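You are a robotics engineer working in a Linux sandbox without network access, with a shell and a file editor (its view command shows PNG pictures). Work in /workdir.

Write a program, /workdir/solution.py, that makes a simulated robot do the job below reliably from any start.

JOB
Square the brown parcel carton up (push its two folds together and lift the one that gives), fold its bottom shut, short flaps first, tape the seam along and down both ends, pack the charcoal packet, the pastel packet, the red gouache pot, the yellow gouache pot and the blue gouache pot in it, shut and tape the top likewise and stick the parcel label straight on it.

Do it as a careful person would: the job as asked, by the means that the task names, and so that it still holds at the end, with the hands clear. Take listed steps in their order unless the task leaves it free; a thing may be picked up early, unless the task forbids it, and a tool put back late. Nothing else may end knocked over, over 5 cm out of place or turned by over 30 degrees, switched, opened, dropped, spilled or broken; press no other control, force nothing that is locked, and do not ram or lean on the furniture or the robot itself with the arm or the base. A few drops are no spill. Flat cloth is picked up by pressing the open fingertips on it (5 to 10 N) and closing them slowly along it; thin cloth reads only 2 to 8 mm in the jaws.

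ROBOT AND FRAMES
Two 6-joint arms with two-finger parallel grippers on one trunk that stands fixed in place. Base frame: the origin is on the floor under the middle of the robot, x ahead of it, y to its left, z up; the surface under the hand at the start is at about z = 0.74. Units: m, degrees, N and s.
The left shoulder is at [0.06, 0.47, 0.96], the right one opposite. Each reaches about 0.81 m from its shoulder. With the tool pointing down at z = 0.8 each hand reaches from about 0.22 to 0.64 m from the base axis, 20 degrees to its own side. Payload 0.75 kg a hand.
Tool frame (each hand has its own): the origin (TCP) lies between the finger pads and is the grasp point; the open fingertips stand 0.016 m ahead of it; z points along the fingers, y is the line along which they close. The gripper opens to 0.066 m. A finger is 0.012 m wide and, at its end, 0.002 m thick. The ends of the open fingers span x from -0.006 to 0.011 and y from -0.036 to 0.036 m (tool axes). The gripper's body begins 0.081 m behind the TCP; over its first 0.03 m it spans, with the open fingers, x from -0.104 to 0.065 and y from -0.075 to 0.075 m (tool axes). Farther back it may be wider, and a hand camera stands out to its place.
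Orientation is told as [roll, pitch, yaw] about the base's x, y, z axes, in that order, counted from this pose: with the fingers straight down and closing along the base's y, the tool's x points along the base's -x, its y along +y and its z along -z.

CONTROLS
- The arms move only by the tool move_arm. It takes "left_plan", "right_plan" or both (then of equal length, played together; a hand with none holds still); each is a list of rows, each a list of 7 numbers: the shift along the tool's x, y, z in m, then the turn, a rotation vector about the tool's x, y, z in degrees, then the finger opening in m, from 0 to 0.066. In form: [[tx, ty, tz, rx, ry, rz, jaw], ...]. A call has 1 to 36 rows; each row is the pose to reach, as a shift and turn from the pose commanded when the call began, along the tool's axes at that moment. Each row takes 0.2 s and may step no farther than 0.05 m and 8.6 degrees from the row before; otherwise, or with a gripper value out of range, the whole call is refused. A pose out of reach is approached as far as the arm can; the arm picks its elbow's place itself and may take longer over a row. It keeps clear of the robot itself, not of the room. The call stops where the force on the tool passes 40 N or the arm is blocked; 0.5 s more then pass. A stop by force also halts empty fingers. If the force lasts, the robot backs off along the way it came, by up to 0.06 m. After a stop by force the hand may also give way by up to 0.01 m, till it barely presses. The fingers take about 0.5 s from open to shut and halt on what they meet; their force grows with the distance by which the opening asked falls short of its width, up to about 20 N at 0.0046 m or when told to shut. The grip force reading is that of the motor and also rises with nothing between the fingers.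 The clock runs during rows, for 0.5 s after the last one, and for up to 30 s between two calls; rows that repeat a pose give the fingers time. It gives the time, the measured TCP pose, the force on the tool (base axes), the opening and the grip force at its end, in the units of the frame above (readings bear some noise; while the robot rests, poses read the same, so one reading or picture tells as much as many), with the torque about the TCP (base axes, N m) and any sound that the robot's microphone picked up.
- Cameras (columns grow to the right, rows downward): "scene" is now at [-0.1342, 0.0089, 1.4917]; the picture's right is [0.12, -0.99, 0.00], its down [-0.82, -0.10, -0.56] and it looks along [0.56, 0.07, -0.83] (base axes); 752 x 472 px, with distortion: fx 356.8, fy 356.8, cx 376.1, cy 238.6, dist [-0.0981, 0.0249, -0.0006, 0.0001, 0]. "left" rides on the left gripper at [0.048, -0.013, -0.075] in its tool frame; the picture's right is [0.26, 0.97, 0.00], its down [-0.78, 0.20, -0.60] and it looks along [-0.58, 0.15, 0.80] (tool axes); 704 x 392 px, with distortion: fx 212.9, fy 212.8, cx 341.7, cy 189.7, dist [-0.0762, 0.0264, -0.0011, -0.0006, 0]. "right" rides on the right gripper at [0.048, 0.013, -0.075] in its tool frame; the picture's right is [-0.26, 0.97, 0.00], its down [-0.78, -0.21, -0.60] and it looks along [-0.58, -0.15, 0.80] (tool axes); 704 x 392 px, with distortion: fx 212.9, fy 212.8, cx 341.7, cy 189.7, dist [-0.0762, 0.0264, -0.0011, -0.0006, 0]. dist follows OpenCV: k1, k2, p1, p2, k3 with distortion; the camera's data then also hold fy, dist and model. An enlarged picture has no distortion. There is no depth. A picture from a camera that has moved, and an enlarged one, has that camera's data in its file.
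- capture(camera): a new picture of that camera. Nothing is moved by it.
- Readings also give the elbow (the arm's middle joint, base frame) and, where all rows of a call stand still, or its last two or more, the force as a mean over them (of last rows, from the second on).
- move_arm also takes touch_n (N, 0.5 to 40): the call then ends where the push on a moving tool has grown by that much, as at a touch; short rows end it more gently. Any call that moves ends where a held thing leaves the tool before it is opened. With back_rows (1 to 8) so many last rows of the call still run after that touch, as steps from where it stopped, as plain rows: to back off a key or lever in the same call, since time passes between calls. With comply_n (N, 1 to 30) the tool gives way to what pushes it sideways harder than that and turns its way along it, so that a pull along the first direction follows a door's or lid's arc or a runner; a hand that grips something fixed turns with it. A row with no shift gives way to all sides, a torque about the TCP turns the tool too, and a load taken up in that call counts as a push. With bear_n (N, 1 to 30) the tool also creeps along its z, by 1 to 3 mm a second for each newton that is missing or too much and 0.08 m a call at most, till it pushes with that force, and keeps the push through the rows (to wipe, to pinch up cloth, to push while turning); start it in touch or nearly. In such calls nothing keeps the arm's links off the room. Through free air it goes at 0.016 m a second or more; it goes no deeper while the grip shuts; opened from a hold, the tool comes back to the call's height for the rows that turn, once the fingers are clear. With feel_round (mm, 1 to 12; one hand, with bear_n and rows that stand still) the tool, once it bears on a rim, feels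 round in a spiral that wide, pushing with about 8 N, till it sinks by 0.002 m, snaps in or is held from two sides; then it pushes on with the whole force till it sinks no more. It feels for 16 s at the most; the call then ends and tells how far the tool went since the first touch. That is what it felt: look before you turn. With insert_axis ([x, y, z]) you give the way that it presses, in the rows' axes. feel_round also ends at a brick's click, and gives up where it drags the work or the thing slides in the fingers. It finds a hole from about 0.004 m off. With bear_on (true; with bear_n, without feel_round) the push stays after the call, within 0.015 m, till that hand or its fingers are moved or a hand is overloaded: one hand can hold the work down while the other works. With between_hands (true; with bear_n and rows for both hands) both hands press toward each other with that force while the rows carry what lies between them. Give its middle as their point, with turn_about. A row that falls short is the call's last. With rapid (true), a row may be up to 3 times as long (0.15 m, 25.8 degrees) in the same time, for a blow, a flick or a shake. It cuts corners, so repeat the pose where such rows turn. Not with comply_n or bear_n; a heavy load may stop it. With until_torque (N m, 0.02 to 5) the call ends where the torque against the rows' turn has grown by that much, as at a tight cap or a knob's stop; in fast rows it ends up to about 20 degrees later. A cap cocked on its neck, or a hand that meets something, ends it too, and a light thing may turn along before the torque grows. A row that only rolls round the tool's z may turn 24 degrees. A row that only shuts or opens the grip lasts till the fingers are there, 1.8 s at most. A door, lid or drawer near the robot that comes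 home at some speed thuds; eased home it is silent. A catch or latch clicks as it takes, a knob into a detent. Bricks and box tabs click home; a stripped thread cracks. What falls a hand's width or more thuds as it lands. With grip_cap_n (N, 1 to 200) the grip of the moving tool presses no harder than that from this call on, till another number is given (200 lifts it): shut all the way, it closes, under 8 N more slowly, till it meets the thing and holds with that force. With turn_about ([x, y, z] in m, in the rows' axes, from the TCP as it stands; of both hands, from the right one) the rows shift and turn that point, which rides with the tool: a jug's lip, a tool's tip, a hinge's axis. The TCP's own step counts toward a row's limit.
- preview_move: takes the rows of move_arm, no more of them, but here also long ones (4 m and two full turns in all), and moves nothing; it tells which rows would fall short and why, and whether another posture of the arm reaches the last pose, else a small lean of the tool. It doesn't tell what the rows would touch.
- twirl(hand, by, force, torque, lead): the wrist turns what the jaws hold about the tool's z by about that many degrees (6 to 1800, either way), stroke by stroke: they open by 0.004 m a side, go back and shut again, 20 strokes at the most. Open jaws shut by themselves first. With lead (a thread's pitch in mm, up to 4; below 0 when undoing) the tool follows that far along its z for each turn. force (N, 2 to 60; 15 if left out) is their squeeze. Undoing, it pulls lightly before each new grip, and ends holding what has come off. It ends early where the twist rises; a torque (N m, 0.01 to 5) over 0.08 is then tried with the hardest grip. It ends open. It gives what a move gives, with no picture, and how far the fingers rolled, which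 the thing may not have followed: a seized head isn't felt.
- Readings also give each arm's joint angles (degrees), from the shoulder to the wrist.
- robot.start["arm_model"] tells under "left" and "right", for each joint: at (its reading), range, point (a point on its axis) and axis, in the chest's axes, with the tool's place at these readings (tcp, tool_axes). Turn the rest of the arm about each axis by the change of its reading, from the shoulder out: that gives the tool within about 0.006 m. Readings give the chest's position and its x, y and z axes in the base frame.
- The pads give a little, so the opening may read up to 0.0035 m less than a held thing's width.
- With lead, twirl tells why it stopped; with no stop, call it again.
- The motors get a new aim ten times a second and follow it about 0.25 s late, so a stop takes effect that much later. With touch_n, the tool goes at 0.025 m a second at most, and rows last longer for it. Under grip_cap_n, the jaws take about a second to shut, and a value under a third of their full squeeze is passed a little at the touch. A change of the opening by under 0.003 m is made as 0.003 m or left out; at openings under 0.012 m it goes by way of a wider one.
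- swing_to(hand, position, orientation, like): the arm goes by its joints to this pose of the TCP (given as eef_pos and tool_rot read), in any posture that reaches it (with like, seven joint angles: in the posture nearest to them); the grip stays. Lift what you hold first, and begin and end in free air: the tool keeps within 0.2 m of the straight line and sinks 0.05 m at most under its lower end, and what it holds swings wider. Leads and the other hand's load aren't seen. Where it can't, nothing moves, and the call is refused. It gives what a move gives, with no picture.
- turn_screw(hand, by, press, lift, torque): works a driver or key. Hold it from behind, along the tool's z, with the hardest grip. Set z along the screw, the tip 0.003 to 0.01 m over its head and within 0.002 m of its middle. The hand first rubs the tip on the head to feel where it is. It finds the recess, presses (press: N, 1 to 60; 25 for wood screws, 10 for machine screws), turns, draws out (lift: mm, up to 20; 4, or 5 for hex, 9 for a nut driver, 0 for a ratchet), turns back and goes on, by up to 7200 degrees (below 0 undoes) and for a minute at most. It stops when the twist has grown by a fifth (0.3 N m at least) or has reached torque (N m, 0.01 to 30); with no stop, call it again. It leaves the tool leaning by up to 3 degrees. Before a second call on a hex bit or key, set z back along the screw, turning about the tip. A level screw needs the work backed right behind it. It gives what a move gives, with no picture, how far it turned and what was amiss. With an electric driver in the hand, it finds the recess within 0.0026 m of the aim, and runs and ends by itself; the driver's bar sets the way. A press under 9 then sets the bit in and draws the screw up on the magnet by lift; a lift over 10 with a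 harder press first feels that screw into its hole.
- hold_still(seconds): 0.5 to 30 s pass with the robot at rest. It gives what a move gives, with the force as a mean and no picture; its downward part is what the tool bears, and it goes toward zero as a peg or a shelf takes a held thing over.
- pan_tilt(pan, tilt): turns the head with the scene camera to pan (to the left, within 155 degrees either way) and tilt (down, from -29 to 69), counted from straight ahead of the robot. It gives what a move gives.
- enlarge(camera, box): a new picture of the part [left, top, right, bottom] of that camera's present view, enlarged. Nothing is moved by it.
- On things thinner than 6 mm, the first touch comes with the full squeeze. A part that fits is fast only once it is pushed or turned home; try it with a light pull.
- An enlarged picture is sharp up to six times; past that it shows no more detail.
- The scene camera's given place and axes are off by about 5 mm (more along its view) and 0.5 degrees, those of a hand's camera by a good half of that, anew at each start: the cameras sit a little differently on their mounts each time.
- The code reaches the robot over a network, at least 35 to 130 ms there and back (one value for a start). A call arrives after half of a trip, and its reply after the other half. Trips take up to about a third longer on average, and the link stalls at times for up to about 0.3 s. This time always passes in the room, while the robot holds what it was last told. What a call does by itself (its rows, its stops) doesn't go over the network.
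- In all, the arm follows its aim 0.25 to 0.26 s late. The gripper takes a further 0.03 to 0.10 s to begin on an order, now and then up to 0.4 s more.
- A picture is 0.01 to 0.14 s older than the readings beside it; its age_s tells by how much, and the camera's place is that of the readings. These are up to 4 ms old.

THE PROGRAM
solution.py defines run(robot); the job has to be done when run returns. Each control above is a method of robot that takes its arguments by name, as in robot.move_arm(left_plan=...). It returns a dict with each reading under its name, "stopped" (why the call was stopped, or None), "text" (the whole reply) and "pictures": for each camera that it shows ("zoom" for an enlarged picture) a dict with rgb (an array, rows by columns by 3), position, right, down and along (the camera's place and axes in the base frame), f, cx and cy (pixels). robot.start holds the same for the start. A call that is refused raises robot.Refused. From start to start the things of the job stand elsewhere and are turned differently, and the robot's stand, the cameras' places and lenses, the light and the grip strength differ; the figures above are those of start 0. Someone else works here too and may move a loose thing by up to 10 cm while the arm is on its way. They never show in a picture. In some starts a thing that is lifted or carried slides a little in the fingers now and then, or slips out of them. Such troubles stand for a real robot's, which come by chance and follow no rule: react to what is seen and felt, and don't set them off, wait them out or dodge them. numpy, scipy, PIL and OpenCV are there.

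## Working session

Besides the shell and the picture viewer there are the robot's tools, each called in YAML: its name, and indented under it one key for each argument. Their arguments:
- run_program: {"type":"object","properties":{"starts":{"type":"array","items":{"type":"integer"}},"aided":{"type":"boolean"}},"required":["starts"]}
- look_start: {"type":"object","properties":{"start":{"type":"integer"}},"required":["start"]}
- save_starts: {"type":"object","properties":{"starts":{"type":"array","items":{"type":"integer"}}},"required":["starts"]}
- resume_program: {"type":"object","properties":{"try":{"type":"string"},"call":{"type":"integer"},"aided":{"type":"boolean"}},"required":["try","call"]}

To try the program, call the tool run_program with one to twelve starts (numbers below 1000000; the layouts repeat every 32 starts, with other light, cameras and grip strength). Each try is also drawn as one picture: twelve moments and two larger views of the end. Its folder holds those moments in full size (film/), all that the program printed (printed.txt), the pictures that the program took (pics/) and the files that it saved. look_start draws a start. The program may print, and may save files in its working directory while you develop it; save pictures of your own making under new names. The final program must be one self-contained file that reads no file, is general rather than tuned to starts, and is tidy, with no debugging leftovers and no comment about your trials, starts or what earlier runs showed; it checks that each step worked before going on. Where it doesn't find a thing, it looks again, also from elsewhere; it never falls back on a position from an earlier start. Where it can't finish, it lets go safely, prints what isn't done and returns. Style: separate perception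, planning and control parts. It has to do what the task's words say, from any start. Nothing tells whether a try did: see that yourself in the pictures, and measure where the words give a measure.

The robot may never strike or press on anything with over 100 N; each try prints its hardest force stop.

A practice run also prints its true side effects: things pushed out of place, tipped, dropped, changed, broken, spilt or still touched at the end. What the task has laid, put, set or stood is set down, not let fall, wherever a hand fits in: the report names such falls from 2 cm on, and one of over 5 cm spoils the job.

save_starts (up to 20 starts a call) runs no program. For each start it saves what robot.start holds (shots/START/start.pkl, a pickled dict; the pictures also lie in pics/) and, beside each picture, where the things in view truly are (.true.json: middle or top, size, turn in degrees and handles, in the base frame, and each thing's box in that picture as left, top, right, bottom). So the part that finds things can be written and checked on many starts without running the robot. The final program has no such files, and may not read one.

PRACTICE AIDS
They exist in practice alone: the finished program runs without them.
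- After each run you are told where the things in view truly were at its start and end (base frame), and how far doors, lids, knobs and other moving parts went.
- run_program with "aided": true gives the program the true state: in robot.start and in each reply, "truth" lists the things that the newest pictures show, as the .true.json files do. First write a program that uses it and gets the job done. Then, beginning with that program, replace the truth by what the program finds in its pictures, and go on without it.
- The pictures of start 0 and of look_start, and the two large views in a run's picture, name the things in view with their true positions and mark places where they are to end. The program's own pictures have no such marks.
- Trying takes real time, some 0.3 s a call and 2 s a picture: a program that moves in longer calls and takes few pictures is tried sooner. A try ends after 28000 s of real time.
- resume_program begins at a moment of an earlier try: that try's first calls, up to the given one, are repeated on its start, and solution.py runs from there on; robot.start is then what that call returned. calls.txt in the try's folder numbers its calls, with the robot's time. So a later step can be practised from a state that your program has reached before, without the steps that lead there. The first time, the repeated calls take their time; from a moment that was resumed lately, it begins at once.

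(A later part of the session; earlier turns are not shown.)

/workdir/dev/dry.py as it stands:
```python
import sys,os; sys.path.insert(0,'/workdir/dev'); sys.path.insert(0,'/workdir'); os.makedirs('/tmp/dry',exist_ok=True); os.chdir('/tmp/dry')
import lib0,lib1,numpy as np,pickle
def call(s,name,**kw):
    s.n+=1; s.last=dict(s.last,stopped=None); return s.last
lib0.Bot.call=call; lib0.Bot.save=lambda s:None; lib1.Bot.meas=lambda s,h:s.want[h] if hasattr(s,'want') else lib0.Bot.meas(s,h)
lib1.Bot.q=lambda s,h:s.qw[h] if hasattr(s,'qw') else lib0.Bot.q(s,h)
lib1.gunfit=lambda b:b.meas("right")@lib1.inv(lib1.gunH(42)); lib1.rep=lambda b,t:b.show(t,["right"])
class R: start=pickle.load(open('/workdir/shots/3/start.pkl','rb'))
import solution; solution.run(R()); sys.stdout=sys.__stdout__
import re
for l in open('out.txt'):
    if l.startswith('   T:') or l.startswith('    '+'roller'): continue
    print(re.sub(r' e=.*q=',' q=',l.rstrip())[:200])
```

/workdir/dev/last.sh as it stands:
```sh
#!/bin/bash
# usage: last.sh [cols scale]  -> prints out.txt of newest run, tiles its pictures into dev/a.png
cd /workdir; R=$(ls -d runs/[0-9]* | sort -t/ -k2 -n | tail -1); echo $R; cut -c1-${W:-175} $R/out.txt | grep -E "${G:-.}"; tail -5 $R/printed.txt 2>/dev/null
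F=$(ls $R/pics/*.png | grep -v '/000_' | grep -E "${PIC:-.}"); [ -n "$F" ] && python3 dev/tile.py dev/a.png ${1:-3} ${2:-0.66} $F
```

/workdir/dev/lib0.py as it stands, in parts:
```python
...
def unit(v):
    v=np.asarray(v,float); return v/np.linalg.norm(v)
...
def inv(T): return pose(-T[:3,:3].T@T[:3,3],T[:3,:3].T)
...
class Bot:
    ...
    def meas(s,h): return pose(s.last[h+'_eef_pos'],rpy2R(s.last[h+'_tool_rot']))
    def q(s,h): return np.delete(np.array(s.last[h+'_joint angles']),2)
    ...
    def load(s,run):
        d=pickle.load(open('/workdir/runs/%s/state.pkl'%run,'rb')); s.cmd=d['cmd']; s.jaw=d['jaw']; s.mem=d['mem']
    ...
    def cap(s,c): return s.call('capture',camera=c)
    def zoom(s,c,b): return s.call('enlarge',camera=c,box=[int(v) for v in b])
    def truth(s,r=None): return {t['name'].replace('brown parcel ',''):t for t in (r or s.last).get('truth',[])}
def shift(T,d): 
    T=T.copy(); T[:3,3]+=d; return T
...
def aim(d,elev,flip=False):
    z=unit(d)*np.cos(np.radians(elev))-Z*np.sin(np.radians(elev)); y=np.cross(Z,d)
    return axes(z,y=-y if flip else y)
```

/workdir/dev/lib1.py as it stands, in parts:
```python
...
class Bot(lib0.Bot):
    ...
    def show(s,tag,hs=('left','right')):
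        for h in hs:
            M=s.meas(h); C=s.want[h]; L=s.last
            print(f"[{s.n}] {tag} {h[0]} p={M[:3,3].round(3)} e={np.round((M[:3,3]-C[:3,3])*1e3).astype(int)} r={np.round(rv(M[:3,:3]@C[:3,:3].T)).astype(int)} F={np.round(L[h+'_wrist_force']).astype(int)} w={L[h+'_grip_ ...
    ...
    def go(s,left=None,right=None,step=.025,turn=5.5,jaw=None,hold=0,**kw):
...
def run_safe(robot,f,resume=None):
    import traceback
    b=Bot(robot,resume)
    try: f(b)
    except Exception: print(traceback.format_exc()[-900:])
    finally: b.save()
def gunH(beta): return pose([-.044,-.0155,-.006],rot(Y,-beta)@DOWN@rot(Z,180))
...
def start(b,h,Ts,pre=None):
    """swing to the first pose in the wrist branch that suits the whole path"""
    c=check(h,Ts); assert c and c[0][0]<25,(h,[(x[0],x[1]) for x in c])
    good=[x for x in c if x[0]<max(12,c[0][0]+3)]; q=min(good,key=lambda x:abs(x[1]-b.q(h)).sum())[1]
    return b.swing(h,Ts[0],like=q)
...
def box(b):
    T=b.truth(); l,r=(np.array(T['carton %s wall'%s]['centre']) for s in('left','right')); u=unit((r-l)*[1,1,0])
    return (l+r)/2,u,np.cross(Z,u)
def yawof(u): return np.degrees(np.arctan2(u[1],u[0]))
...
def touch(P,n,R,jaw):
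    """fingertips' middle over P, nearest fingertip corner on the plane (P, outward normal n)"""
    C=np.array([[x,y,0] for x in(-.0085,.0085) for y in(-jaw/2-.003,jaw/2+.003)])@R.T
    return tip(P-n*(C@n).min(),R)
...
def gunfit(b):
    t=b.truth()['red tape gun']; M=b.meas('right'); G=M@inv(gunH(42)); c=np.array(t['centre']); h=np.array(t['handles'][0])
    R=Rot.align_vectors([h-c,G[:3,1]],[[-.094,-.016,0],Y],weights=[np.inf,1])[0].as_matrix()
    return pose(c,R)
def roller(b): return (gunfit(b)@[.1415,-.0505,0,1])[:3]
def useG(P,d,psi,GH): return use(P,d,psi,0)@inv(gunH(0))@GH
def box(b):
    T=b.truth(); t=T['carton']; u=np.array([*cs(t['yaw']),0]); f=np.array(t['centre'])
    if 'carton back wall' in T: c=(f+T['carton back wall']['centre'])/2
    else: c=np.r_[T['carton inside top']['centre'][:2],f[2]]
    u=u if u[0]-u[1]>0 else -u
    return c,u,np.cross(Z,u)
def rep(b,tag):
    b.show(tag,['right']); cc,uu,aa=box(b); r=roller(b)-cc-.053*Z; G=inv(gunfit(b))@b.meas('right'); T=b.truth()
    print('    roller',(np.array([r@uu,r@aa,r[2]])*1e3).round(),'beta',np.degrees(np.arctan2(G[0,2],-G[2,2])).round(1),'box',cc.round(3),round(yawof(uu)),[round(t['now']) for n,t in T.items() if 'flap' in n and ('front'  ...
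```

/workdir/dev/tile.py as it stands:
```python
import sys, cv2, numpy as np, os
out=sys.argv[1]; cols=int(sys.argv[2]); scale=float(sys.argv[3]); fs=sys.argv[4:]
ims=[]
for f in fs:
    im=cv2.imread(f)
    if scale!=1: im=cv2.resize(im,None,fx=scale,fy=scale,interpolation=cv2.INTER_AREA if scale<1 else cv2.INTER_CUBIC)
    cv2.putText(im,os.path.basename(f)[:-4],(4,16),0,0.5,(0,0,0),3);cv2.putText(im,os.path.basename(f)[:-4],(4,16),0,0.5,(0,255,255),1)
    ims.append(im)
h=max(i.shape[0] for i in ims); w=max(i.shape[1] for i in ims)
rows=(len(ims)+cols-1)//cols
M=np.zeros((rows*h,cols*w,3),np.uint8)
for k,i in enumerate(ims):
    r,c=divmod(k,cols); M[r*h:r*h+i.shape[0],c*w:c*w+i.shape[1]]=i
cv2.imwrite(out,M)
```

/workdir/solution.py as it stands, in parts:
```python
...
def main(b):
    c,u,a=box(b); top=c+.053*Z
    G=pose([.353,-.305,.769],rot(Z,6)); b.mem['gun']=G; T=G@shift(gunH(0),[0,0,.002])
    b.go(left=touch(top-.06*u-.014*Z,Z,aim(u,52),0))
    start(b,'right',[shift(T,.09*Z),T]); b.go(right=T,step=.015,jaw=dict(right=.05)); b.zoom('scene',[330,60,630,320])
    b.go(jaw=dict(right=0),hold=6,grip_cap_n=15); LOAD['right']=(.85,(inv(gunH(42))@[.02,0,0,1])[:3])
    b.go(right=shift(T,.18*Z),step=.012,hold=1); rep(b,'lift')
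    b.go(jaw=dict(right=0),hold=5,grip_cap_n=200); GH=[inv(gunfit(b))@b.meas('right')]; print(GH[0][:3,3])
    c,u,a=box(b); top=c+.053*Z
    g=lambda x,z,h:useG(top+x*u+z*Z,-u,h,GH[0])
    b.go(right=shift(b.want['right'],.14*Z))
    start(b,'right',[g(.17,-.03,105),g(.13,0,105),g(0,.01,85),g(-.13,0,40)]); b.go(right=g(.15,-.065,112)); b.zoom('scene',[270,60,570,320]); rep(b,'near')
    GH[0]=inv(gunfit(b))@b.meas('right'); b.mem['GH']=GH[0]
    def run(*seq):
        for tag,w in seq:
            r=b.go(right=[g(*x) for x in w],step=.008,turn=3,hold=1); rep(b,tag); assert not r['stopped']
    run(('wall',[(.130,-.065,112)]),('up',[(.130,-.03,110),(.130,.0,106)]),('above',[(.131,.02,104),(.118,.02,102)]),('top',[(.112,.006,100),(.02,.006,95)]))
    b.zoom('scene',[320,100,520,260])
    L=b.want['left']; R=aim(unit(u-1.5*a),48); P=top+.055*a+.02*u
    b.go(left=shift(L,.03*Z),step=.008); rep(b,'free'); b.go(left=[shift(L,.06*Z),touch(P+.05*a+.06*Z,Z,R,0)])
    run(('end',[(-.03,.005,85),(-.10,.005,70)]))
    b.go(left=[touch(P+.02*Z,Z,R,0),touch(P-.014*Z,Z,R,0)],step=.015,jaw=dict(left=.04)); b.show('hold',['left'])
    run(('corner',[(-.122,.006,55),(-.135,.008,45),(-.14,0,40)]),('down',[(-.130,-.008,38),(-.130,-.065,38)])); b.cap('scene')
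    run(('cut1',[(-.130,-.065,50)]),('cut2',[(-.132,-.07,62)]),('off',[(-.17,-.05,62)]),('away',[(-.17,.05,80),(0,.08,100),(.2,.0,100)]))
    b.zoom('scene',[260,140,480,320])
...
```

```bash
cd /workdir && python3 - <<'E'
s=open('solution.py').read()
s=s.replace("start(b,'right',[g(.17,-.03,105),g(.13,0,105),g(0,.01,85),g(-.13,0,40)]); b.go(right=g(.15,-.065,112))","start(b,'right',[g(.17,-.03,105),g(.13,0,105),g(0,.01,85)]); b.go(right=g(.15,-.065,115))")
s=s.replace("(.130,-.065,112)","(.130,-.065,115)").replace("gunH(42)","gunH(50)").replace("[(-.122,.006,55),(-.135,.008,45),(-.14,0,40)]","[(-.122,.006,62),(-.135,.008,56),(-.14,0,50)]").replace("[(-.130,-.008,38),(-.130,-.065,38)]","[(-.130,-.008,46),(-.130,-.065,42)]").replace("(-.130,-.065,50)","(-.130,-.065,52)")
open('solution.py','w').write(s)
s=open('dev/dry.py').read().replace('gunH(42)','gunH(50)'); open('dev/dry.py','w').write(s)
s=open('dev/lib1.py').read().replace('gunH(42)','gunH(50)'); open('dev/lib1.py','w').write(s)
E
python3 dev/dry.py
```

```text
[88] lift r p=[ 0.311 -0.325  0.945] q=[  30   -8  122    0   66 -156]
[-0.044  -0.0155 -0.006 ]
[93] near r p=[ 0.568 -0.187  1.017] q=[ 16  31  65  44  67 -39]
[94] wall r p=[ 0.552 -0.175  1.017] q=[ 18  28  70  45  64 -39]
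[95] up r p=[ 0.532 -0.16   1.098] q=[ 23  22  63  33  68 -29]
[96] above r p=[ 0.513 -0.146  1.123] q=[ 27  19  62  27  68 -25]
[97] top r p=[ 0.417 -0.073  1.117] q=[ 45   9  76  11  56 -10]
[99] free r p=[ 0.417 -0.073  1.117] q=[ 45   9  76  11  56 -10]
[101] end r p=[0.256 0.048 1.12 ] q=[ 80  19  63 -34  70  24]
[102] hold l p=[0.407 0.005 0.934] q=[ 43  31  80  43  49 -74]
[103] corner r p=[0.175 0.109 1.094] q=[ 94  42  35 -53  89  20]
[104] down r p=[0.165 0.116 1.014] q=[ 96  45  47 -59  85  29]
[106] cut1 r p=[0.188 0.1   1.032] q=[ 93  36  57 -53  77  33]
[107] cut2 r p=[0.21  0.083 1.039] q=[ 88  28  66 -46  69  36]
[108] off r p=[0.18  0.105 1.059] q=[ 92  34  53 -45  76  32]
[111] away r p=[ 0.574 -0.191  1.106] q=[ 19  27  52  29  72 -32]
```

resume_program:
  try: "027_start3"
  call: 82
  aided: true

```text
start 3: the program ran to its end; ended at 270 s after 30 calls; force stops 0; side effects: wj carton back bottom is still touched; wj gun is still touched; picture: runs/040_start3/film.png
truly, at the start (base frame, m): brown parcel carton middle [0.348, 0.133, 0.742], turned -85.0 degrees; charcoal packet middle [0.249, 0.374, 0.76], turned 102.0 degrees; brown parcel carton inside top [0.303, 0.129, 0.828], turned -85.0 degrees; pastel packet middle [0.332, 0.392, 0.759], turned 102.0 degrees; red gouache pot middle [0.484, 0.471, 0.774], turned 102.0 degrees; yellow gouache pot middle [0.503, 0.383, 0.774], turned 102.0 degrees; blue gouache pot middle [0.42, 0.411, 0.774], turned 102.0 degrees; parcel label middle [0.424, -0.48, 0.815], turned -74.0 degrees; label feeder middle [0.449, -0.473, 0.777], turned -74.0 degrees; red tape gun middle [0.353, -0.305, 0.769], turned 6.0 degrees; parcel goods board middle [0.371, 0.4, 0.744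], turned 102.0 degrees; brown parcel carton left top flap middle [0.434, 0.176, 0.749], turned to 0.0 degrees (shut 90.0, open 0.0); carton leaflet middle [0.718, -0.321, 0.873], turned -86.0 degrees; small canvas middle [0.63, 0.72, 0.869], turned -3.0 degrees; brown parcel carton left wall middle [0.345, 0.168, 0.749], turned to 2.0 degrees (shut 90.0, open 0.0); brown parcel carton front top flap middle [0.441, 0.141, 0.742], turned to 0.0 degrees (shut 90.0, open 0.0)
truly, at the end (base frame, m): brown parcel carton middle [0.306, -0.113, 0.876], turned -37.0 degrees; charcoal packet middle [0.249, 0.374, 0.76], turned 102.0 degrees; brown parcel carton inside top [0.358, -0.044, 0.921], turned -37.0 degrees; pastel packet middle [0.332, 0.392, 0.759], turned 102.0 degrees; red gouache pot middle [0.484, 0.471, 0.774], turned 102.0 degrees; yellow gouache pot middle [0.503, 0.383, 0.774], turned 102.0 degrees; blue gouache pot middle [0.42, 0.411, 0.774], turned 102.0 degrees; parcel label middle [0.424, -0.48, 0.815], turned -74.0 degrees; brown parcel carton back bottom flap middle [0.379, -0.006, 0.927], turned to 90.4 degrees (shut 90.0, open 0.0); red tape gun middle [0.572, -0.205, 1.061], turned 143.0 degrees; brown parcel carton back wall middle [0.405, 0.029, 0.876], turned to 88.0 degrees (shut 90.0, open 0.0); brown parcel carton right bottom flap middle [0.418, -0.091, 0.919], turned to 95.6 degrees (shut 90.0, open 0.0); brown parcel carton front bottom flap middle [0.332, -0.079, 0.927], turned to 90.3 degrees (shut 90.0, open 0.0); brown parcel carton left bottom flap middle [0.294, 0.007, 0.919], turned to 95.4 degrees (shut 90.0, open 0.0); brown parcel carton right wall middle [0.453, -0.116, 0.876], turned to 92.0 degrees (shut 90.0, open 0.0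); brown parcel carton left wall middle [0.258, 0.031, 0.876], turned to 92.0 degrees (shut 90.0, open 0.0)
truly, parts that move: brown parcel carton left top flap turns from 90 (shut) to 0 (open) degrees: 0 at the start, 0 to 0 on the way, -0 at the end; brown parcel carton left wall turns from 90 (shut) to 0 (open) degrees: 2 at the start, 2 to 92.1 on the way, 92 at the end; brown parcel carton front top flap turns from 90 (shut) to 0 (open) degrees: 0 at the start, 0 to 6.6 on the way, 6.5 at the end; brown parcel carton left bottom flap turns from 90 (shut) to 0 (open) degrees: 95.5 at the start, 95.4 to 95.5 on the way, 95.4 at the end; brown parcel carton front bottom flap turns from 90 (shut) to 0 (open) degrees: 90 at the start, 89.5 to 90.4 on the way, 90.3 at the end; brown parcel carton back bottom flap turns from 90 (shut) to 0 (open) degrees: 89.1 at the start, 89.1 to 90.4 on the way, 90.4 at the end; brown parcel carton right bottom flap turns from 90 (shut) to 0 (open) degrees: 95.7 at the start, 95.6 to 95.7 on the way, 95.6 at the end; brown parcel carton back wall turns from 90 (shut) to 0 (open) degrees: 88.1 at the start, 87.9 to 88.1 on the way, 88 at the end
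```

```bash
cd /workdir && W=260 dev/last.sh
```

```text
runs/040_start3
[88] lift r p=[ 0.311 -0.326  0.945] e=[ 0 -1  0] r=[0 0 0] F=[  2   0 -12] w=22.0 g=13 q=[  30   -8  122    0   66 -156] 
    roller [ 256. -189. -125.] beta 50.1 box [ 0.354 -0.04   0.876] -37 [89, 90, 6]
[-0.0495 -0.0154 -0.01  ]
[93] near r p=[ 0.569 -0.189  1.023] e=[0 1 1] r=[0 0 0] F=[1 2 0] w=21.7 g=32 q=[ 16  31  64  45  68 -39] 
    roller [148.  -4. -62.] beta 48.7 box [ 0.354 -0.041  0.876] -37 [89, 90, 6]
[94] wall r p=[ 0.555 -0.18   1.022] e=[ 3 -4 -1] r=[ 0 -1  0] F=[20  2 -2] w=21.7 g=32 q=[ 18  27  71  45  63 -41] 
    roller [137.   1. -67.] beta 48.7 box [ 0.354 -0.041  0.876] -37 [89, 90]
[95] up r p=[ 0.533 -0.163  1.105] e=[ 2 -3  2] r=[0 0 0] F=[  1  -1 -10] w=21.7 g=33 q=[ 23  21  64  34  66 -30] 
    roller [133.   1.   1.] beta 48.8 box [ 0.354 -0.042  0.876] -37 [90, 90, 7]
[96] above r p=[ 0.512 -0.146  1.126] e=[ 0  0 -2] r=[0 0 0] F=[18  8  4] w=21.7 g=33 q=[ 27  18  63  28  66 -26] 
    roller [118.  -1.  17.] beta 48.3 box [ 0.354 -0.042  0.876] -37 [90, 90, 7]
[97] top r p=[ 0.416 -0.074  1.129] e=[ 0 -1  7] r=[1 0 0] F=[12  9  6] w=21.7 g=33 q=[ 45   8  77  11  54 -10] 
    roller [21.  0. 11.] beta 47.9 box [ 0.354 -0.042  0.876] -37 [90, 90, 6]
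[99] free r p=[ 0.415 -0.074  1.129] e=[ 0 -1  7] r=[1 0 0] F=[10  8  4] w=21.7 g=33 q=[ 45   8  77  11  54 -10] 
    roller [22. -0. 10.] beta 48.2 box [ 0.355 -0.04   0.876] -37 [90, 90]
[101] end r p=[0.255 0.047 1.134] e=[ 2 -2 10] r=[ 1 -1  0] F=[ -2 -16  -8] w=21.7 g=32 q=[ 81  18  63 -36  69  24] 
    roller [-86.  -5.  12.] beta 47.3 box [ 0.356 -0.038  0.876] -37 [90, 90]
[102] hold l p=[ 0.404 -0.003  0.954] e=[ 1 -3 20] r=[-2 -1  0] F=[ 1  1 17] w=41.3 g=0 q=[ 44  30  79  44  49 -73] 
[103] corner r p=[0.171 0.111 1.098] e=[0 0 3] r=[1 0 0] F=[  3 -23 -13] w=21.7 g=33 q=[ 95  42  35 -53  88  21] 
    roller [-134.   -4.   -1.] beta 47.3 box [ 0.354 -0.041  0.876] -37 [90, 90]
[104] down r p=[0.155 0.12  1.016] e=[-6  1  1] r=[2 1 0] F=[-2  6  0] w=22.0 g=33 q=[ 98  45  48 -60  83  32] 
    roller [-135.   -7.  -72.] beta 46.6 box [ 0.355 -0.042  0.876] -37 [90, 90]
[106] cut1 r p=[0.171 0.105 1.039] e=[-13   3   5] r=[2 0 1] F=[-7 24  0] w=22.0 g=33 q=[ 94  35  58 -54  76  35] 
    roller [-141.   -6.  -66.] beta 46.6 box [ 0.355 -0.042  0.876] -37 [90, 90]
[107] cut2 r p=[0.189 0.09  1.056] e=[-18   5  14] r=[3 1 1] F=[-8 14  2] w=22.0 g=33 q=[ 91  27  66 -47  67  38] 
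    roller [-152.   -4.  -62.] beta 47.2 box [ 0.356 -0.042  0.876] -37 [90, 90]
[108] off r p=[0.176 0.107 1.065] e=[0 0 3] r=[1 0 0] F=[  2 -20 -10] w=22.0 g=33 q=[ 92  34  53 -46  76  33] 
    roller [-166.   -5.  -52.] beta 46.9 box [ 0.356 -0.042  0.876] -37 [90, 90]
[111] away r p=[ 0.572 -0.19   1.113] e=[0 1 2] r=[0 0 0] F=[-18  -4 -12] w=22.0 g=33 q=[ 19  26  53  30  70 -32] 
    roller [194.  -0.   3.] beta 48.0 box [ 0.356 -0.042  0.876] -37 [90, 90]
```

View /workdir/dev/a.png

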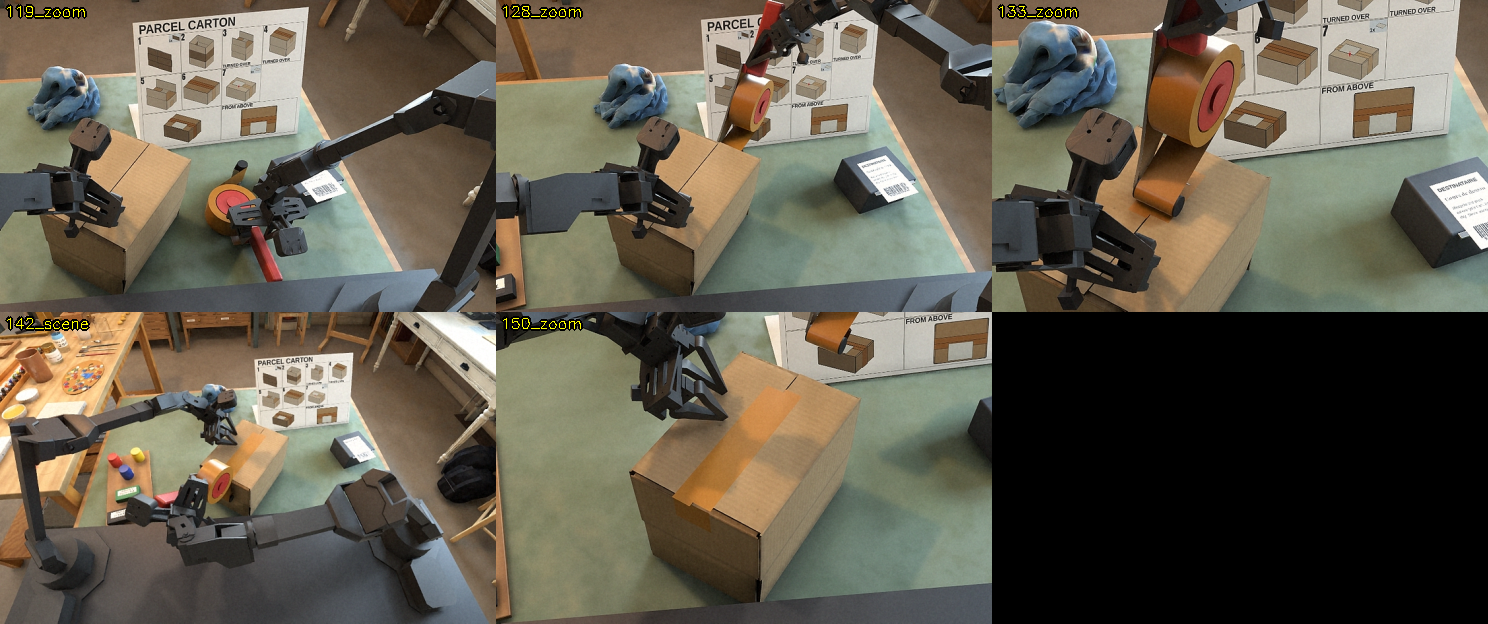

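View /workdir/runs/040_start3/film.png

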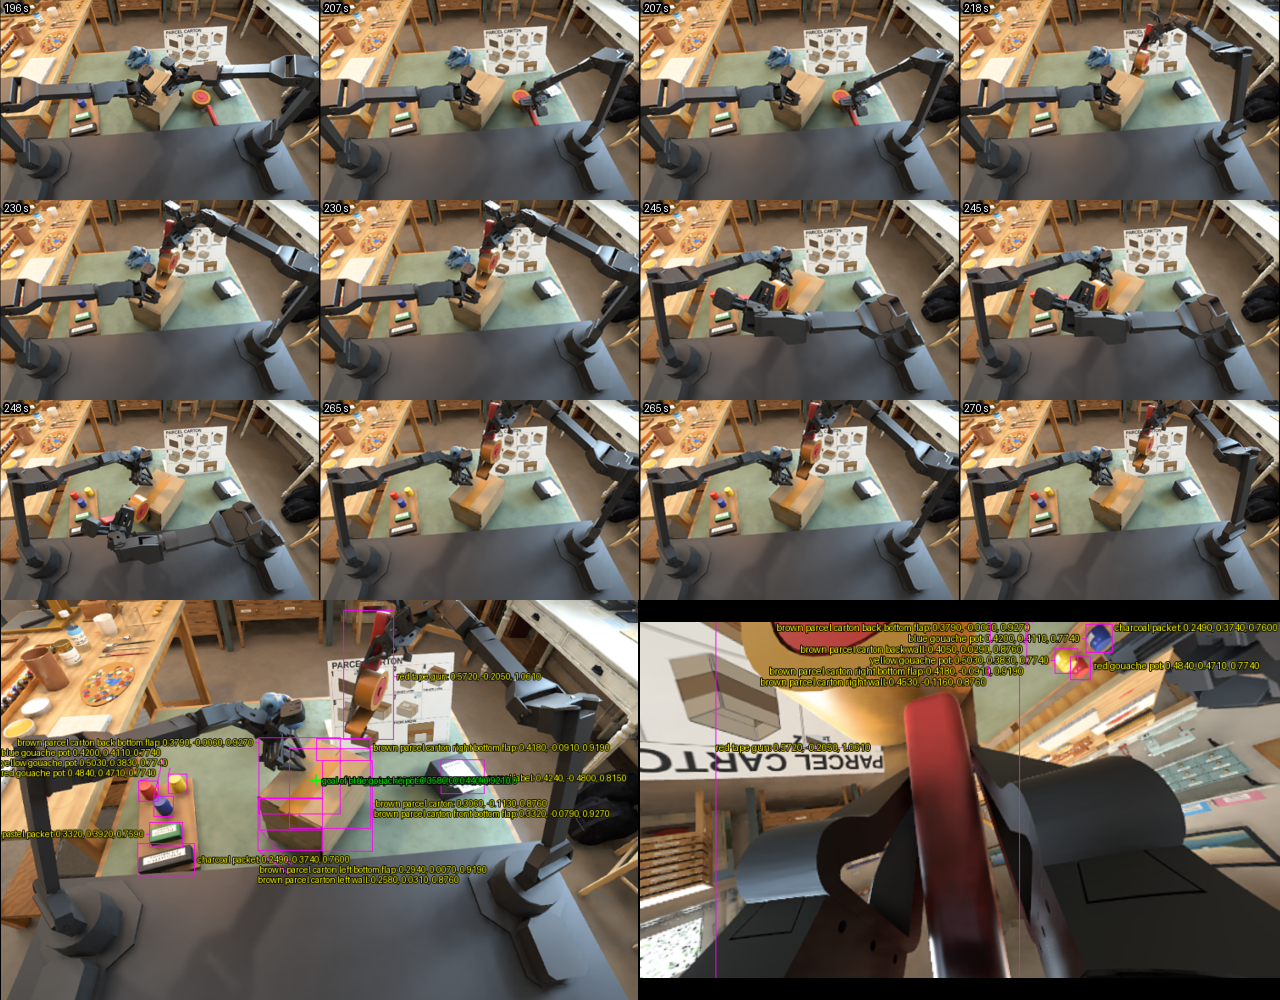

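View /workdir/runs/040_start3/pics/150_zoom.png

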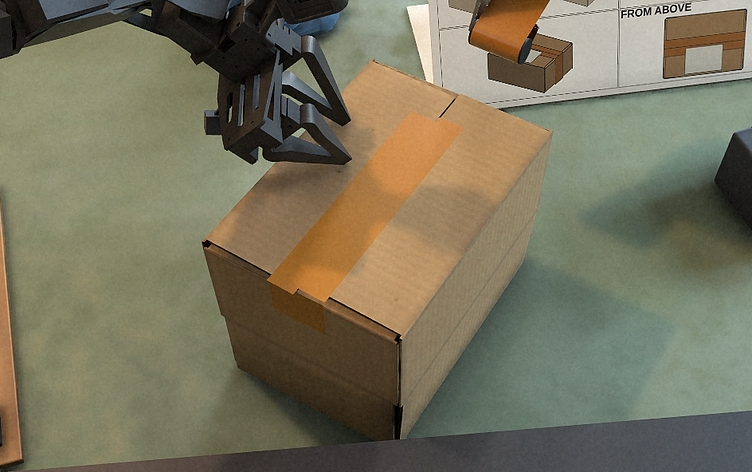

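```bash
cd /workdir
python3 - <<'E'
import sys; sys.path.insert(0,'/workdir/dev')
from lib1 import *
L=pickle.load(open('/workdir/runs/040_start3/log.pkl','rb'))
import re
for n,kw,r,c,t in L:
    tx=r['text']; 
    extra=[l for l in tx.split('\n') if not re.match(r'(left|right|chest|head|t:|truth)',l)]
    print(n,r.get('t'),[e[:150] for e in extra][:3])
print([k for k in r.keys()])
E
```

```text
move_arm 198.2 ['stops so far: 1, the hardest at 40 N']
swing_to 201.2 ['stops so far: 1, the hardest at 40 N']
move_arm 202.9 ['stops so far: 1, the hardest at 40 N']
enlarge None ['1.71 times; it has an f, cx and cy of its own']
move_arm 206.6 ['stops so far: 1, the hardest at 40 N']
move_arm 210.3 ['stops so far: 1, the hardest at 40 N']
move_arm 212.1 ['stops so far: 1, the hardest at 40 N']
move_arm 213.9 ['stops so far: 1, the hardest at 40 N']
swing_to 216.5 ['stops so far: 1, the hardest at 40 N']
move_arm 217.7 ['stops so far: 1, the hardest at 40 N']
enlarge None ['1.74 times; it has an f, cx and cy of its own']
move_arm 219.1 ['stops so far: 1, the hardest at 40 N']
move_arm 222.1 ['stops so far: 1, the hardest at 40 N']
move_arm 224.1 ['stops so far: 1, the hardest at 40 N']
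move_arm 228.2 ['heard: rip, rip', 'stops so far: 1, the hardest at 40 N']
enlarge None ['2.87 times; it has an f, cx and cy of its own']
move_arm 229.6 ['stops so far: 1, the hardest at 40 N']
move_arm 232.9 ['stops so far: 1, the hardest at 40 N']
move_arm 239.0 ['heard: rip, rip, rip', 'stops so far: 1, the hardest at 40 N']
move_arm 241.2 ['stops so far: 1, the hardest at 40 N']
move_arm 245.2 ['heard: rip', 'stops so far: 1, the hardest at 40 N']
move_arm 248.1 ['heard: snap, rip, snap', 'stops so far: 1, the hardest at 40 N']
capture None ['taken']
move_arm 250.0 ['stops so far: 1, the hardest at 40 N']
move_arm 251.5 ['stops so far: 1, the hardest at 40 N']
move_arm 253.5 ['stops so far: 1, the hardest at 40 N']
move_arm 259.2 ['stops so far: 1, the hardest at 40 N']
move_arm 264.7 ['stops so far: 1, the hardest at 40 N']
move_arm 270.1 ['stops so far: 1, the hardest at 40 N']
enlarge None ['2.58 times; it has an f, cx and cy of its own']
['stopped', 'text', '2.58 times; it has an f, cx and cy of its own', 'truth']
```

```bash
cd /workdir && python3 - <<'E'
import sys,glob; sys.path.insert(0,'/workdir/dev')
from lib1 import *
for f in sorted(glob.glob('runs/0*/log.pkl')):
    L=pickle.load(open(f,'rb')); o=[]
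    for i,x in enumerate(L):
        r=x[2]
        if 'heard' in r: o.append((i,r['t'],r['heard']))
    if o: print(f,o)
print(L[14][2].keys()); print(L[14][2]['text'][:1500])
E
cat runs/037_start3/out.txt | cut -c1-200; sed -n 1,30p runs/037_start3/solution.py
```

```text
runs/037_start3/log.pkl [(6, 226.0, 'rip'), (7, 228.3, 'snap, rip')]
runs/038_start3/log.pkl [(1, 239.3, 'snap')]
runs/040_start3/log.pkl [(14, 228.2, 'rip, rip'), (18, 239.0, 'rip, rip, rip'), (20, 245.2, 'rip'), (21, 248.1, 'snap, rip, snap')]
dict_keys(['stopped', 'text', 't', 'left_eef_pos', 'left_tool_rot', 'left_wrist_force', 'left_wrist_torque', 'left_grip_width', 'left_grip_force', 'left_joint angles', 'left_elbow', 'right_eef_pos', 'right_tool_rot', 'right_wrist_force', 'right_wrist_torque', 'right_grip_width', 'right_grip_force', 'right_joint angles', 'right_elbow', "right joints allow a turn about the tool's z of", 'chest position', 'chest axes', 'head pan, tilt', 'heard', 'stops so far', 'truth'])
t: 228.2
left_eef_pos: [0.3052, 0.0019, 0.9455]
left_tool_rot: [-0.3, -39.2, -36.9]
left_wrist_force: [-0.5, 3.9, 7.9]
left_wrist_torque: [0.03, -0.02, 0.0]
left_grip_width: 0.0598
left_grip_force: 0.1
left_joint angles: [69.6, 17.3, 0.0, 98.0, -35.4, 35.4, 56.4]
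left_elbow: [0.111, 0.3329, 1.2289]
right_eef_pos: [0.4158, -0.074, 1.1287]
right_tool_rot: [6.5, -42.2, 48.5]
right_wrist_force: [11.7, 8.8, 6.3]
right_wrist_torque: [-0.14, 0.42, 0.12]
right_grip_width: 0.0217
right_grip_force: 32.6
right_joint angles: [44.6, 8.1, 0.0, 76.7, 11.3, 54.0, -9.6]
right_elbow: [0.132, -0.3991, 1.2491]
right joints allow a turn about the tool's z of: [180.0, -160.0]
chest position: [0.0001, -0.0, 0.9599]
chest axes: [[1.0, 0.0, 0.0001], [0.0, 1.0, -0.0001], [-0.0001, 0.0001, 1.0]]
head pan, tilt: [-5.5, 53.6]
heard: rip, rip
stops so far: 1, the hardest at 40 N
[94] near r p=[ 0.571 -0.192  1.028] e=[ 0  1 -5] r=[0 0 0] F=[ 4  2 -1] w=21.7 g=33 q=[ 16  32  60  44  72 -37] 
    roller [148.  -7. -61.] beta 49.2 box [ 0.354 -0.041  0.876] -37 [89, 90, 6]
[95] wall r p=[ 0.561 -0.186  1.027] e=[ 6 -5 -7] r=[0 0 0] F=[22  3 -1] w=21.7 g=33 q=[ 16  30  65  44  69 -38] 
    roller [137.  -7. -64.] beta 49.1 box [ 0.354 -0.041  0.876] -37 [89, 90, 6]
[96] up r p=[ 0.544 -0.173  1.099] e=[ 5 -4 -8] r=[0 0 0] F=[  1  -2 -12] w=21.7 g=33 q=[ 20  25  57  35  73 -29] 
    roller [137. -10.  -6.] beta 49.0 box [ 0.354 -0.041  0.876] -37 [90, 90, 6]
[97] over r p=[ 0.489 -0.137  1.133] e=[ 11 -14   9] r=[-1 -3  0] F=[17  0  7] w=22.7 g=33 q=[ 30  14  67  23  65 -23] 
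    roller [128.  -9.   6.] beta 48.8 box [ 0.351 -0.04   0.876] -37 [90, 91, 6]
[98] top r p=[ 0.43  -0.087  1.127] e=[-1  0  3] r=[ 1  1 -1] F=[12  8  6] w=21.7 g=33 q=[ 40  11  72  20  61 -12] 
    roller [ 17. -10.  10.] beta 48.1 box [ 0.35  -0.04   0.876] -37 [91, 91, 6]
import sys; sys.path.insert(0,'/workdir/dev')
from lib1 import *
def main(b):
    c,u,a=box(b); top=c+.053*Z; GH=b.mem['GH']
    g=lambda x,z,h:useG(top+x*u+z*Z,-u,h,GH)
    W=[g(.17,-.03,105),g(.15,-.06,115),g(.130,-.06,115),g(.130,-.03,112),g(.130,0,108),g(.128,.005,105),g(.122,.007,102),g(.08,.006,100),g(.02,.006,100)]
    start(b,'right',W); b.go(right=W[1]); b.fix('right'); b.zoom('scene',[270,60,570,320]); rep(b,'near')
    for tag,w in(('wall',W[2:3]),('up',W[3:5]),('over',W[5:8]),('top',W[8:])):
        r=b.go(right=w,step=.008,turn=3,hold=1); rep(b,tag)
        if r['stopped']: break
    b.zoom('scene',[320,100,520,260]); b.cap('left')
def run(robot): run_safe(robot,main,(36,90))
```

```bash
cd /workdir
python3 - <<'E'
s=open('dev/lib1.py').read()
s=s.replace("""    b.show(tag,['right']); cc,uu,aa=box(b); r=roller(b)-cc-.053*Z; G=inv(gunfit(b))@b.meas('right'); T=b.truth()
    print('    roller',(np.array([r@uu,r@aa,r[2]])*1e3).round(),'beta',np.degrees(np.arctan2(G[0,2],-G[2,2])).round(1),'box',cc.round(3),round(yawof(uu)),[round(t['now']) for n,t in T.items() if 'flap' in n and ('front' in n or 'back' in n)])""",
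"""    cc,uu,aa=box(b); r=roller(b)-cc-.053*Z; F=gunfit(b); e=b.meas('right')[:3,3]-b.want['right'][:3,3]; mm=lambda r:(np.array([r@uu,r@aa,r[2]])*1e3).round().astype(int)
    print(b.n,tag,'roller',mm(r),'h',round(np.degrees(np.arctan2(-F[2,0],F[:3,0]@uu))),'e',mm(e),'box',(cc*1e3).round().astype(int),round(yawof(uu)),'q3',round(b.q('right')[2]),b.last.get('heard',''),'S' if b.last['stopped'] else '')""")
open('dev/lib1.py','w').write(s)
E
cat > solution.py <<'E'
import sys; sys.path.insert(0,'/workdir/dev')
from lib1 import *
def main(b):
    c,u,a=box(b); top=c+.053*Z; GH=b.mem['GH']
    g=lambda x,z,h:useG(top+x*u+z*Z,-u,h,GH)
    def run(*seq):
        for w in seq:
            r=b.go(right=g(*w),step=.006,turn=3,hold=1); rep(b,str(w)); assert not r['stopped']
    b.go(right=g(.15,-.07,120))
    run((.13,-.07,120),(.122,-.07,120),(.122,-.055,120),(.122,-.04,120),(.122,-.025,118),(.122,-.01,115),(.122,.002,112),(.122,.013,110),(.12,.003,108),(.105,.003,105),(.09,.003,100),(.075,.003,100))
    b.zoom('scene',[320,100,520,260])
    run((.075,.02,100),(.075,.04,100),(.075,.07,100),(.15,.07,100))
    b.zoom('scene',[320,100,520,260])
    L=b.want['left']; b.go(left=shift(L,.05*Z),step=.01); R=aim(u,45); P=top-.124*u-.025*Z
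    b.go(left=[touch(P-.03*u+.08*Z,-u,R,.06),touch(P-.03*u,-u,R,.06)],jaw=dict(left=.06)); b.go(left=touch(P+.06*u,-u,R,.06),step=.008); b.go(left=[touch(P+.04*u,-u,R,.06),touch(P+.04*u+.09*Z,-u,R,.06)])
    b.cap('scene'); c,u,a=box(b); top=c+.053*Z
    R=aim(unit(u-1.5*a),42); P=top+.055*a-.02*u
    b.go(left=[touch(P+.05*Z,Z,R,.04),touch(P-.014*Z,Z,R,.04)],step=.015,jaw=dict(left=.04))
    b.go(right=[g(0,.06,70),g(-.10,.04,35)])
    run((-.10,.003,35),(-.12,.003,30),(-.136,.003,28),(-.137,-.006,25),(-.124,-.01,25),(-.124,-.025,25),(-.124,-.04,25),(-.124,-.055,25),(-.124,-.07,25),(-.124,-.07,32),(-.124,-.07,39),(-.124,-.07,46),(-.124,-.07,53),(-.17,-.06,53))
    b.go(right=[g(-.17,.05,80),g(0,.08,100),g(.17,.05,100)])
    b.zoom('scene',[280,140,500,320])
def run(robot): run_safe(robot,main,(40,112))
E
python3 dev/dry.py | tail -22; tail -3 runs/040_start3/calls.txt | cut -c1-100
```

```text
[122] (0.12, 0.003, 108) r p=[ 0.53  -0.159  1.103] q=[ 23  21  64  35  67 -29]
[123] (0.105, 0.003, 105) r p=[ 0.511 -0.145  1.107] q=[ 26  18  68  31  64 -27]
[124] (0.09, 0.003, 100) r p=[ 0.486 -0.126  1.114] q=[ 31  14  71  25  60 -24]
[125] (0.075, 0.003, 100) r p=[ 0.474 -0.117  1.114] q=[ 33  13  73  24  59 -22]
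[127] (0.075, 0.02, 100) r p=[ 0.474 -0.117  1.131] q=[ 33  13  69  23  62 -20]
[128] (0.075, 0.04, 100) r p=[ 0.474 -0.117  1.151] q=[ 33  14  64  22  66 -19]
[129] (0.075, 0.07, 100) r p=[ 0.474 -0.117  1.181] q=[ 33  16  55  21  72 -16]
[130] (0.15, 0.07, 100) r p=[ 0.534 -0.162  1.181] q=[ 24  25  41  26  80 -22]
[139] (-0.1, 0.003, 35) r p=[0.173 0.11  1.068] q=[ 97  45  41 -65  89  19]
[140] (-0.12, 0.003, 30) r p=[0.148 0.129 1.055] q=[100  58  20 -69  95  10]
.124,-.01,25),(-.124,-.025,25),(-.124,-.04,25),(-.124,-.055,25),(-.124,-.07,25),(-.124,-.07,32),(-.124,-.07,39),(-.124,-.07,46),(-.124,-.07,53),(-.17,-.06,53))
    ~~~^^^^^^^^^^^^^^^^^^^^^^^^^^^^^^^^^^^^^^^^^^^^^^^^^^^^^^^^^^^^^^^^^^^^^^^^^^^^^^^^^^^^^^^^^^^^^^^^^^^^^^^^^^^^^^^^^^^^^^^^^^^^^^^^^^^^^^^^^^^^^^^^^^^^^^^^^^^^^^^^^^^^^^^^^^^^^^^^^^^^^^^^^^^^^^^^^
  File "/workdir/solution.py", line 8, in run
    r=b.go(right=g(*w),step=.006,turn=3,hold=1); rep(b,str(w)); assert not r['stopped']
  File "/workdir/dev/lib1.py", line 50, in go
    qn=ik(h,T,q); assert qn is not None,('no ik',h,T,ik_all(h,T))
                         ^^^^^^^^^^^^^^
AssertionError: ('no ik', 'right', array([[ 0.0087, -0.3877,  0.9217,  0.144 ],
       [-0.9472,  0.2922,  0.1318,  0.1317],
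       [-0.3204, -0.8743, -0.3647,  1.0541],
       [ 0.    ,  0.    ,  0.    ,  1.    ]]), [])

110 264.7 s move_arm
111 270.1 s move_arm
112 270.1 s enlarge
```

resume_program:
  try: "040_start3"
  call: 112
  aided: true

```text
start 3: the program ran to its end; ended at 344 s after 42 calls; force stops 0; side effects: wj carton back bottom is still touched; wj gun is still touched; picture: runs/041_start3/film.png
truly, at the start (base frame, m): brown parcel carton middle [0.348, 0.133, 0.742], turned -85.0 degrees; charcoal packet middle [0.249, 0.374, 0.76], turned 102.0 degrees; brown parcel carton inside top [0.303, 0.129, 0.828], turned -85.0 degrees; pastel packet middle [0.332, 0.392, 0.759], turned 102.0 degrees; red gouache pot middle [0.484, 0.471, 0.774], turned 102.0 degrees; yellow gouache pot middle [0.503, 0.383, 0.774], turned 102.0 degrees; blue gouache pot middle [0.42, 0.411, 0.774], turned 102.0 degrees; parcel label middle [0.424, -0.48, 0.815], turned -74.0 degrees; label feeder middle [0.449, -0.473, 0.777], turned -74.0 degrees; red tape gun middle [0.353, -0.305, 0.769], turned 6.0 degrees; parcel goods board middle [0.371, 0.4, 0.744], turned 102.0 degrees; brown parcel carton left top flap middle [0.434, 0.176, 0.749], turned to 0.0 degrees (shut 90.0, open 0.0); carton leaflet middle [0.718, -0.321, 0.873], turned -86.0 degrees; small canvas middle [0.63, 0.72, 0.869], turned -3.0 degrees; brown parcel carton left wall middle [0.345, 0.168, 0.749], turned to 2.0 degrees (shut 90.0, open 0.0); brown parcel carton front top flap middle [0.441, 0.141, 0.742], turned to 0.0 degrees (shut 90.0, open 0.0)
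truly, at the end (base frame, m): brown parcel carton middle [0.353, -0.145, 0.876], turned -39.0 degrees; charcoal packet middle [0.249, 0.374, 0.76], turned 102.0 degrees; brown parcel carton inside top [0.408, -0.077, 0.921], turned -39.0 degrees; pastel packet middle [0.332, 0.392, 0.759], turned 102.0 degrees; red gouache pot middle [0.484, 0.471, 0.774], turned 102.0 degrees; yellow gouache pot middle [0.503, 0.383, 0.774], turned 102.0 degrees; blue gouache pot middle [0.42, 0.411, 0.774], turned 102.0 degrees; parcel label middle [0.424, -0.48, 0.815], turned -74.0 degrees; brown parcel carton back bottom flap middle [0.43, -0.039, 0.927], turned to 90.4 degrees (shut 90.0, open 0.0); brown parcel carton back wall middle [0.457, -0.005, 0.876], turned to 88.0 degrees (shut 90.0, open 0.0); brown parcel carton left bottom flap middle [0.345, -0.024, 0.919], turned to 95.4 degrees (shut 90.0, open 0.0); red tape gun middle [0.589, -0.233, 1.1], turned 161.0 degrees; brown parcel carton front bottom flap middle [0.38, -0.111, 0.927], turned to 90.4 degrees (shut 90.0, open 0.0); brown parcel carton right bottom flap middle [0.466, -0.126, 0.919], turned to 95.6 degrees (shut 90.0, open 0.0); brown parcel carton left wall middle [0.31, 0.001, 0.876], turned to 92.0 degrees (shut 90.0, open 0.0); brown parcel carton right wall middle [0.5, -0.151, 0.876], turned to 92.0 degrees (shut 90.0, open 0.0)
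truly, parts that move: brown parcel carton left top flap turns from 90 (shut) to 0 (open) degrees: 0 at the start, 0 to 0 on the way, -0 at the end; brown parcel carton left wall turns from 90 (shut) to 0 (open) degrees: 2 at the start, 2 to 92.1 on the way, 92 at the end; brown parcel carton front top flap turns from 90 (shut) to 0 (open) degrees: 0 at the start, 0 to 6.6 on the way, 1.4 at the end; brown parcel carton left bottom flap turns from 90 (shut) to 0 (open) degrees: 95.5 at the start, 95.4 to 95.5 on the way, 95.4 at the end; brown parcel carton front bottom flap turns from 90 (shut) to 0 (open) degrees: 90 at the start, 89.5 to 90.4 on the way, 90.4 at the end; brown parcel carton back bottom flap turns from 90 (shut) to 0 (open) degrees: 89.1 at the start, 89.1 to 90.4 on the way, 90.4 at the end; brown parcel carton right bottom flap turns from 90 (shut) to 0 (open) degrees: 95.7 at the start, 95.6 to 95.7 on the way, 95.6 at the end; brown parcel carton back wall turns from 90 (shut) to 0 (open) degrees: 88.1 at the start, 87.9 to 88.1 on the way, 88 at the end
```

```bash
cd /workdir && W=200 dev/last.sh 2 .8
```

```text
runs/041_start3
114 (0.13, -0.07, 120) roller [138  -2 -72] h 119 e [ 5 -2 -1] box [356 -42 876] -37 q3 68  
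115 (0.122, -0.07, 120) roller [137   1 -73] h 118 e [ 9 -2  0] box [356 -42 876] -37 q3 70  
116 (0.122, -0.055, 120) roller [138  -1 -61] h 117 e [ 8 -2 -1] box [356 -42 876] -37 q3 68  
117 (0.122, -0.04, 120) roller [139  -2 -48] h 117 e [ 8 -2 -1] box [356 -42 876] -37 q3 65 rip 
118 (0.122, -0.025, 118) roller [137  -2 -31] h 115 e [ 8 -3 -1] box [356 -42 876] -37 q3 64 rip 
119 (0.122, -0.01, 115) roller [138  -3 -17] h 112 e [ 7 -2  0] box [356 -42 876] -37 q3 63  
120 (0.122, 0.002, 112) roller [134   0   2] h 110 e [ 5 -3  4] box [356 -42 876] -37 q3 62  
121 (0.122, 0.013, 110) roller [126   0  12] h 109 e [1 0 2] box [356 -42 876] -37 q3 59  
122 (0.12, 0.003, 108) roller [126   0   9] h 107 e [ 2 -3 10] box [356 -42 876] -37 q3 64 rip 
123 (0.105, 0.003, 105) roller [102   0  10] h 106 e [-1 -1  8] box [356 -42 876] -37 q3 67 rip 
124 (0.09, 0.003, 100) roller [88 -1 11] h 101 e [ 0 -1  9] box [356 -42 876] -37 q3 71  
125 (0.075, 0.003, 100) roller [72 -2 11] h 101 e [-1 -1  9] box [356 -42 876] -37 q3 73 rip 
127 (0.075, 0.02, 100) roller [76 -3 20] h 100 e [0 0 3] box [356 -42 876] -37 q3 69  
128 (0.075, 0.04, 100) roller [76 -3 40] h 100 e [0 0 3] box [356 -42 876] -37 q3 64  
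129 (0.075, 0.07, 100) roller [76 -3 70] h 100 e [-1  0  3] box [356 -42 876] -37 q3 55  
130 (0.15, 0.07, 100) roller [151  -3  70] h 100 e [-1  0  3] box [356 -42 876] -37 q3 41 snap 
139 (-0.1, 0.003, 35) roller [-80  -3  12] h 33 e [ 1  0 10] box [406 -74 876] -39 q3 55 rip 
140 (-0.12, 0.003, 30) roller [-99  -4  13] h 28 e [ 3  0 11] box [406 -74 876] -39 q3 44 rip 
141 (-0.136, 0.003, 28) roller [-117   -3   12] h 26 e [ 3  0 10] box [406 -74 876] -39 q3 35  
142 (-0.137, -0.006, 25) roller [-116   -1   13] h 22 e [ 1 -1 15] box [406 -74 876] -39 q3 35  
143 (-0.124, -0.01, 25) roller [-102   -3   13] h 21 e [ 0  0 16] box [406 -74 876] -39 q3 42  
144 (-0.124, -0.025, 25) roller [-93  -3  12] h 16 e [ 1  0 17] box [406 -74 876] -39 q3 45 rip 
145 (-0.124, -0.04, 25) roller [-89  -2  13] h 13 e [ 1  1 23] box [406 -74 876] -39 q3 46  
146 (-0.124, -0.055, 25) roller [-82   0  14] h 9 e [ 2  3 24] box [405 -76 876] -39 q3 48  
147 (-0.124, -0.07, 25) roller [-79  -1  13] h 5 e [ 1  3 25] box [403 -77 876] -39 q3 49  
148 (-0.124, -0.07, 32) roller [-74  -3  14] h 12 e [-1  1 29] box [404 -76 876] -39 q3 54  
149 (-0.124, -0.07, 39) roller [-64  -4  12] h 19 e [ 2  0 33] box [404 -76 876] -39 q3 60  
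150 (-0.124, -0.07, 46) roller [-57  -2  13] h 25 e [ 2  0 38] box [406 -74 876] -39 q3 64  
151 (-0.124, -0.07, 53) roller [-50  -3  11] h 32 e [ 3  1 43] box [406 -74 876] -39 q3 68  
152 (-0.17, -0.06, 53) roller [-86  -5  12] h 31 e [10  4 29] box [405 -75 876] -39 q3 56  
```

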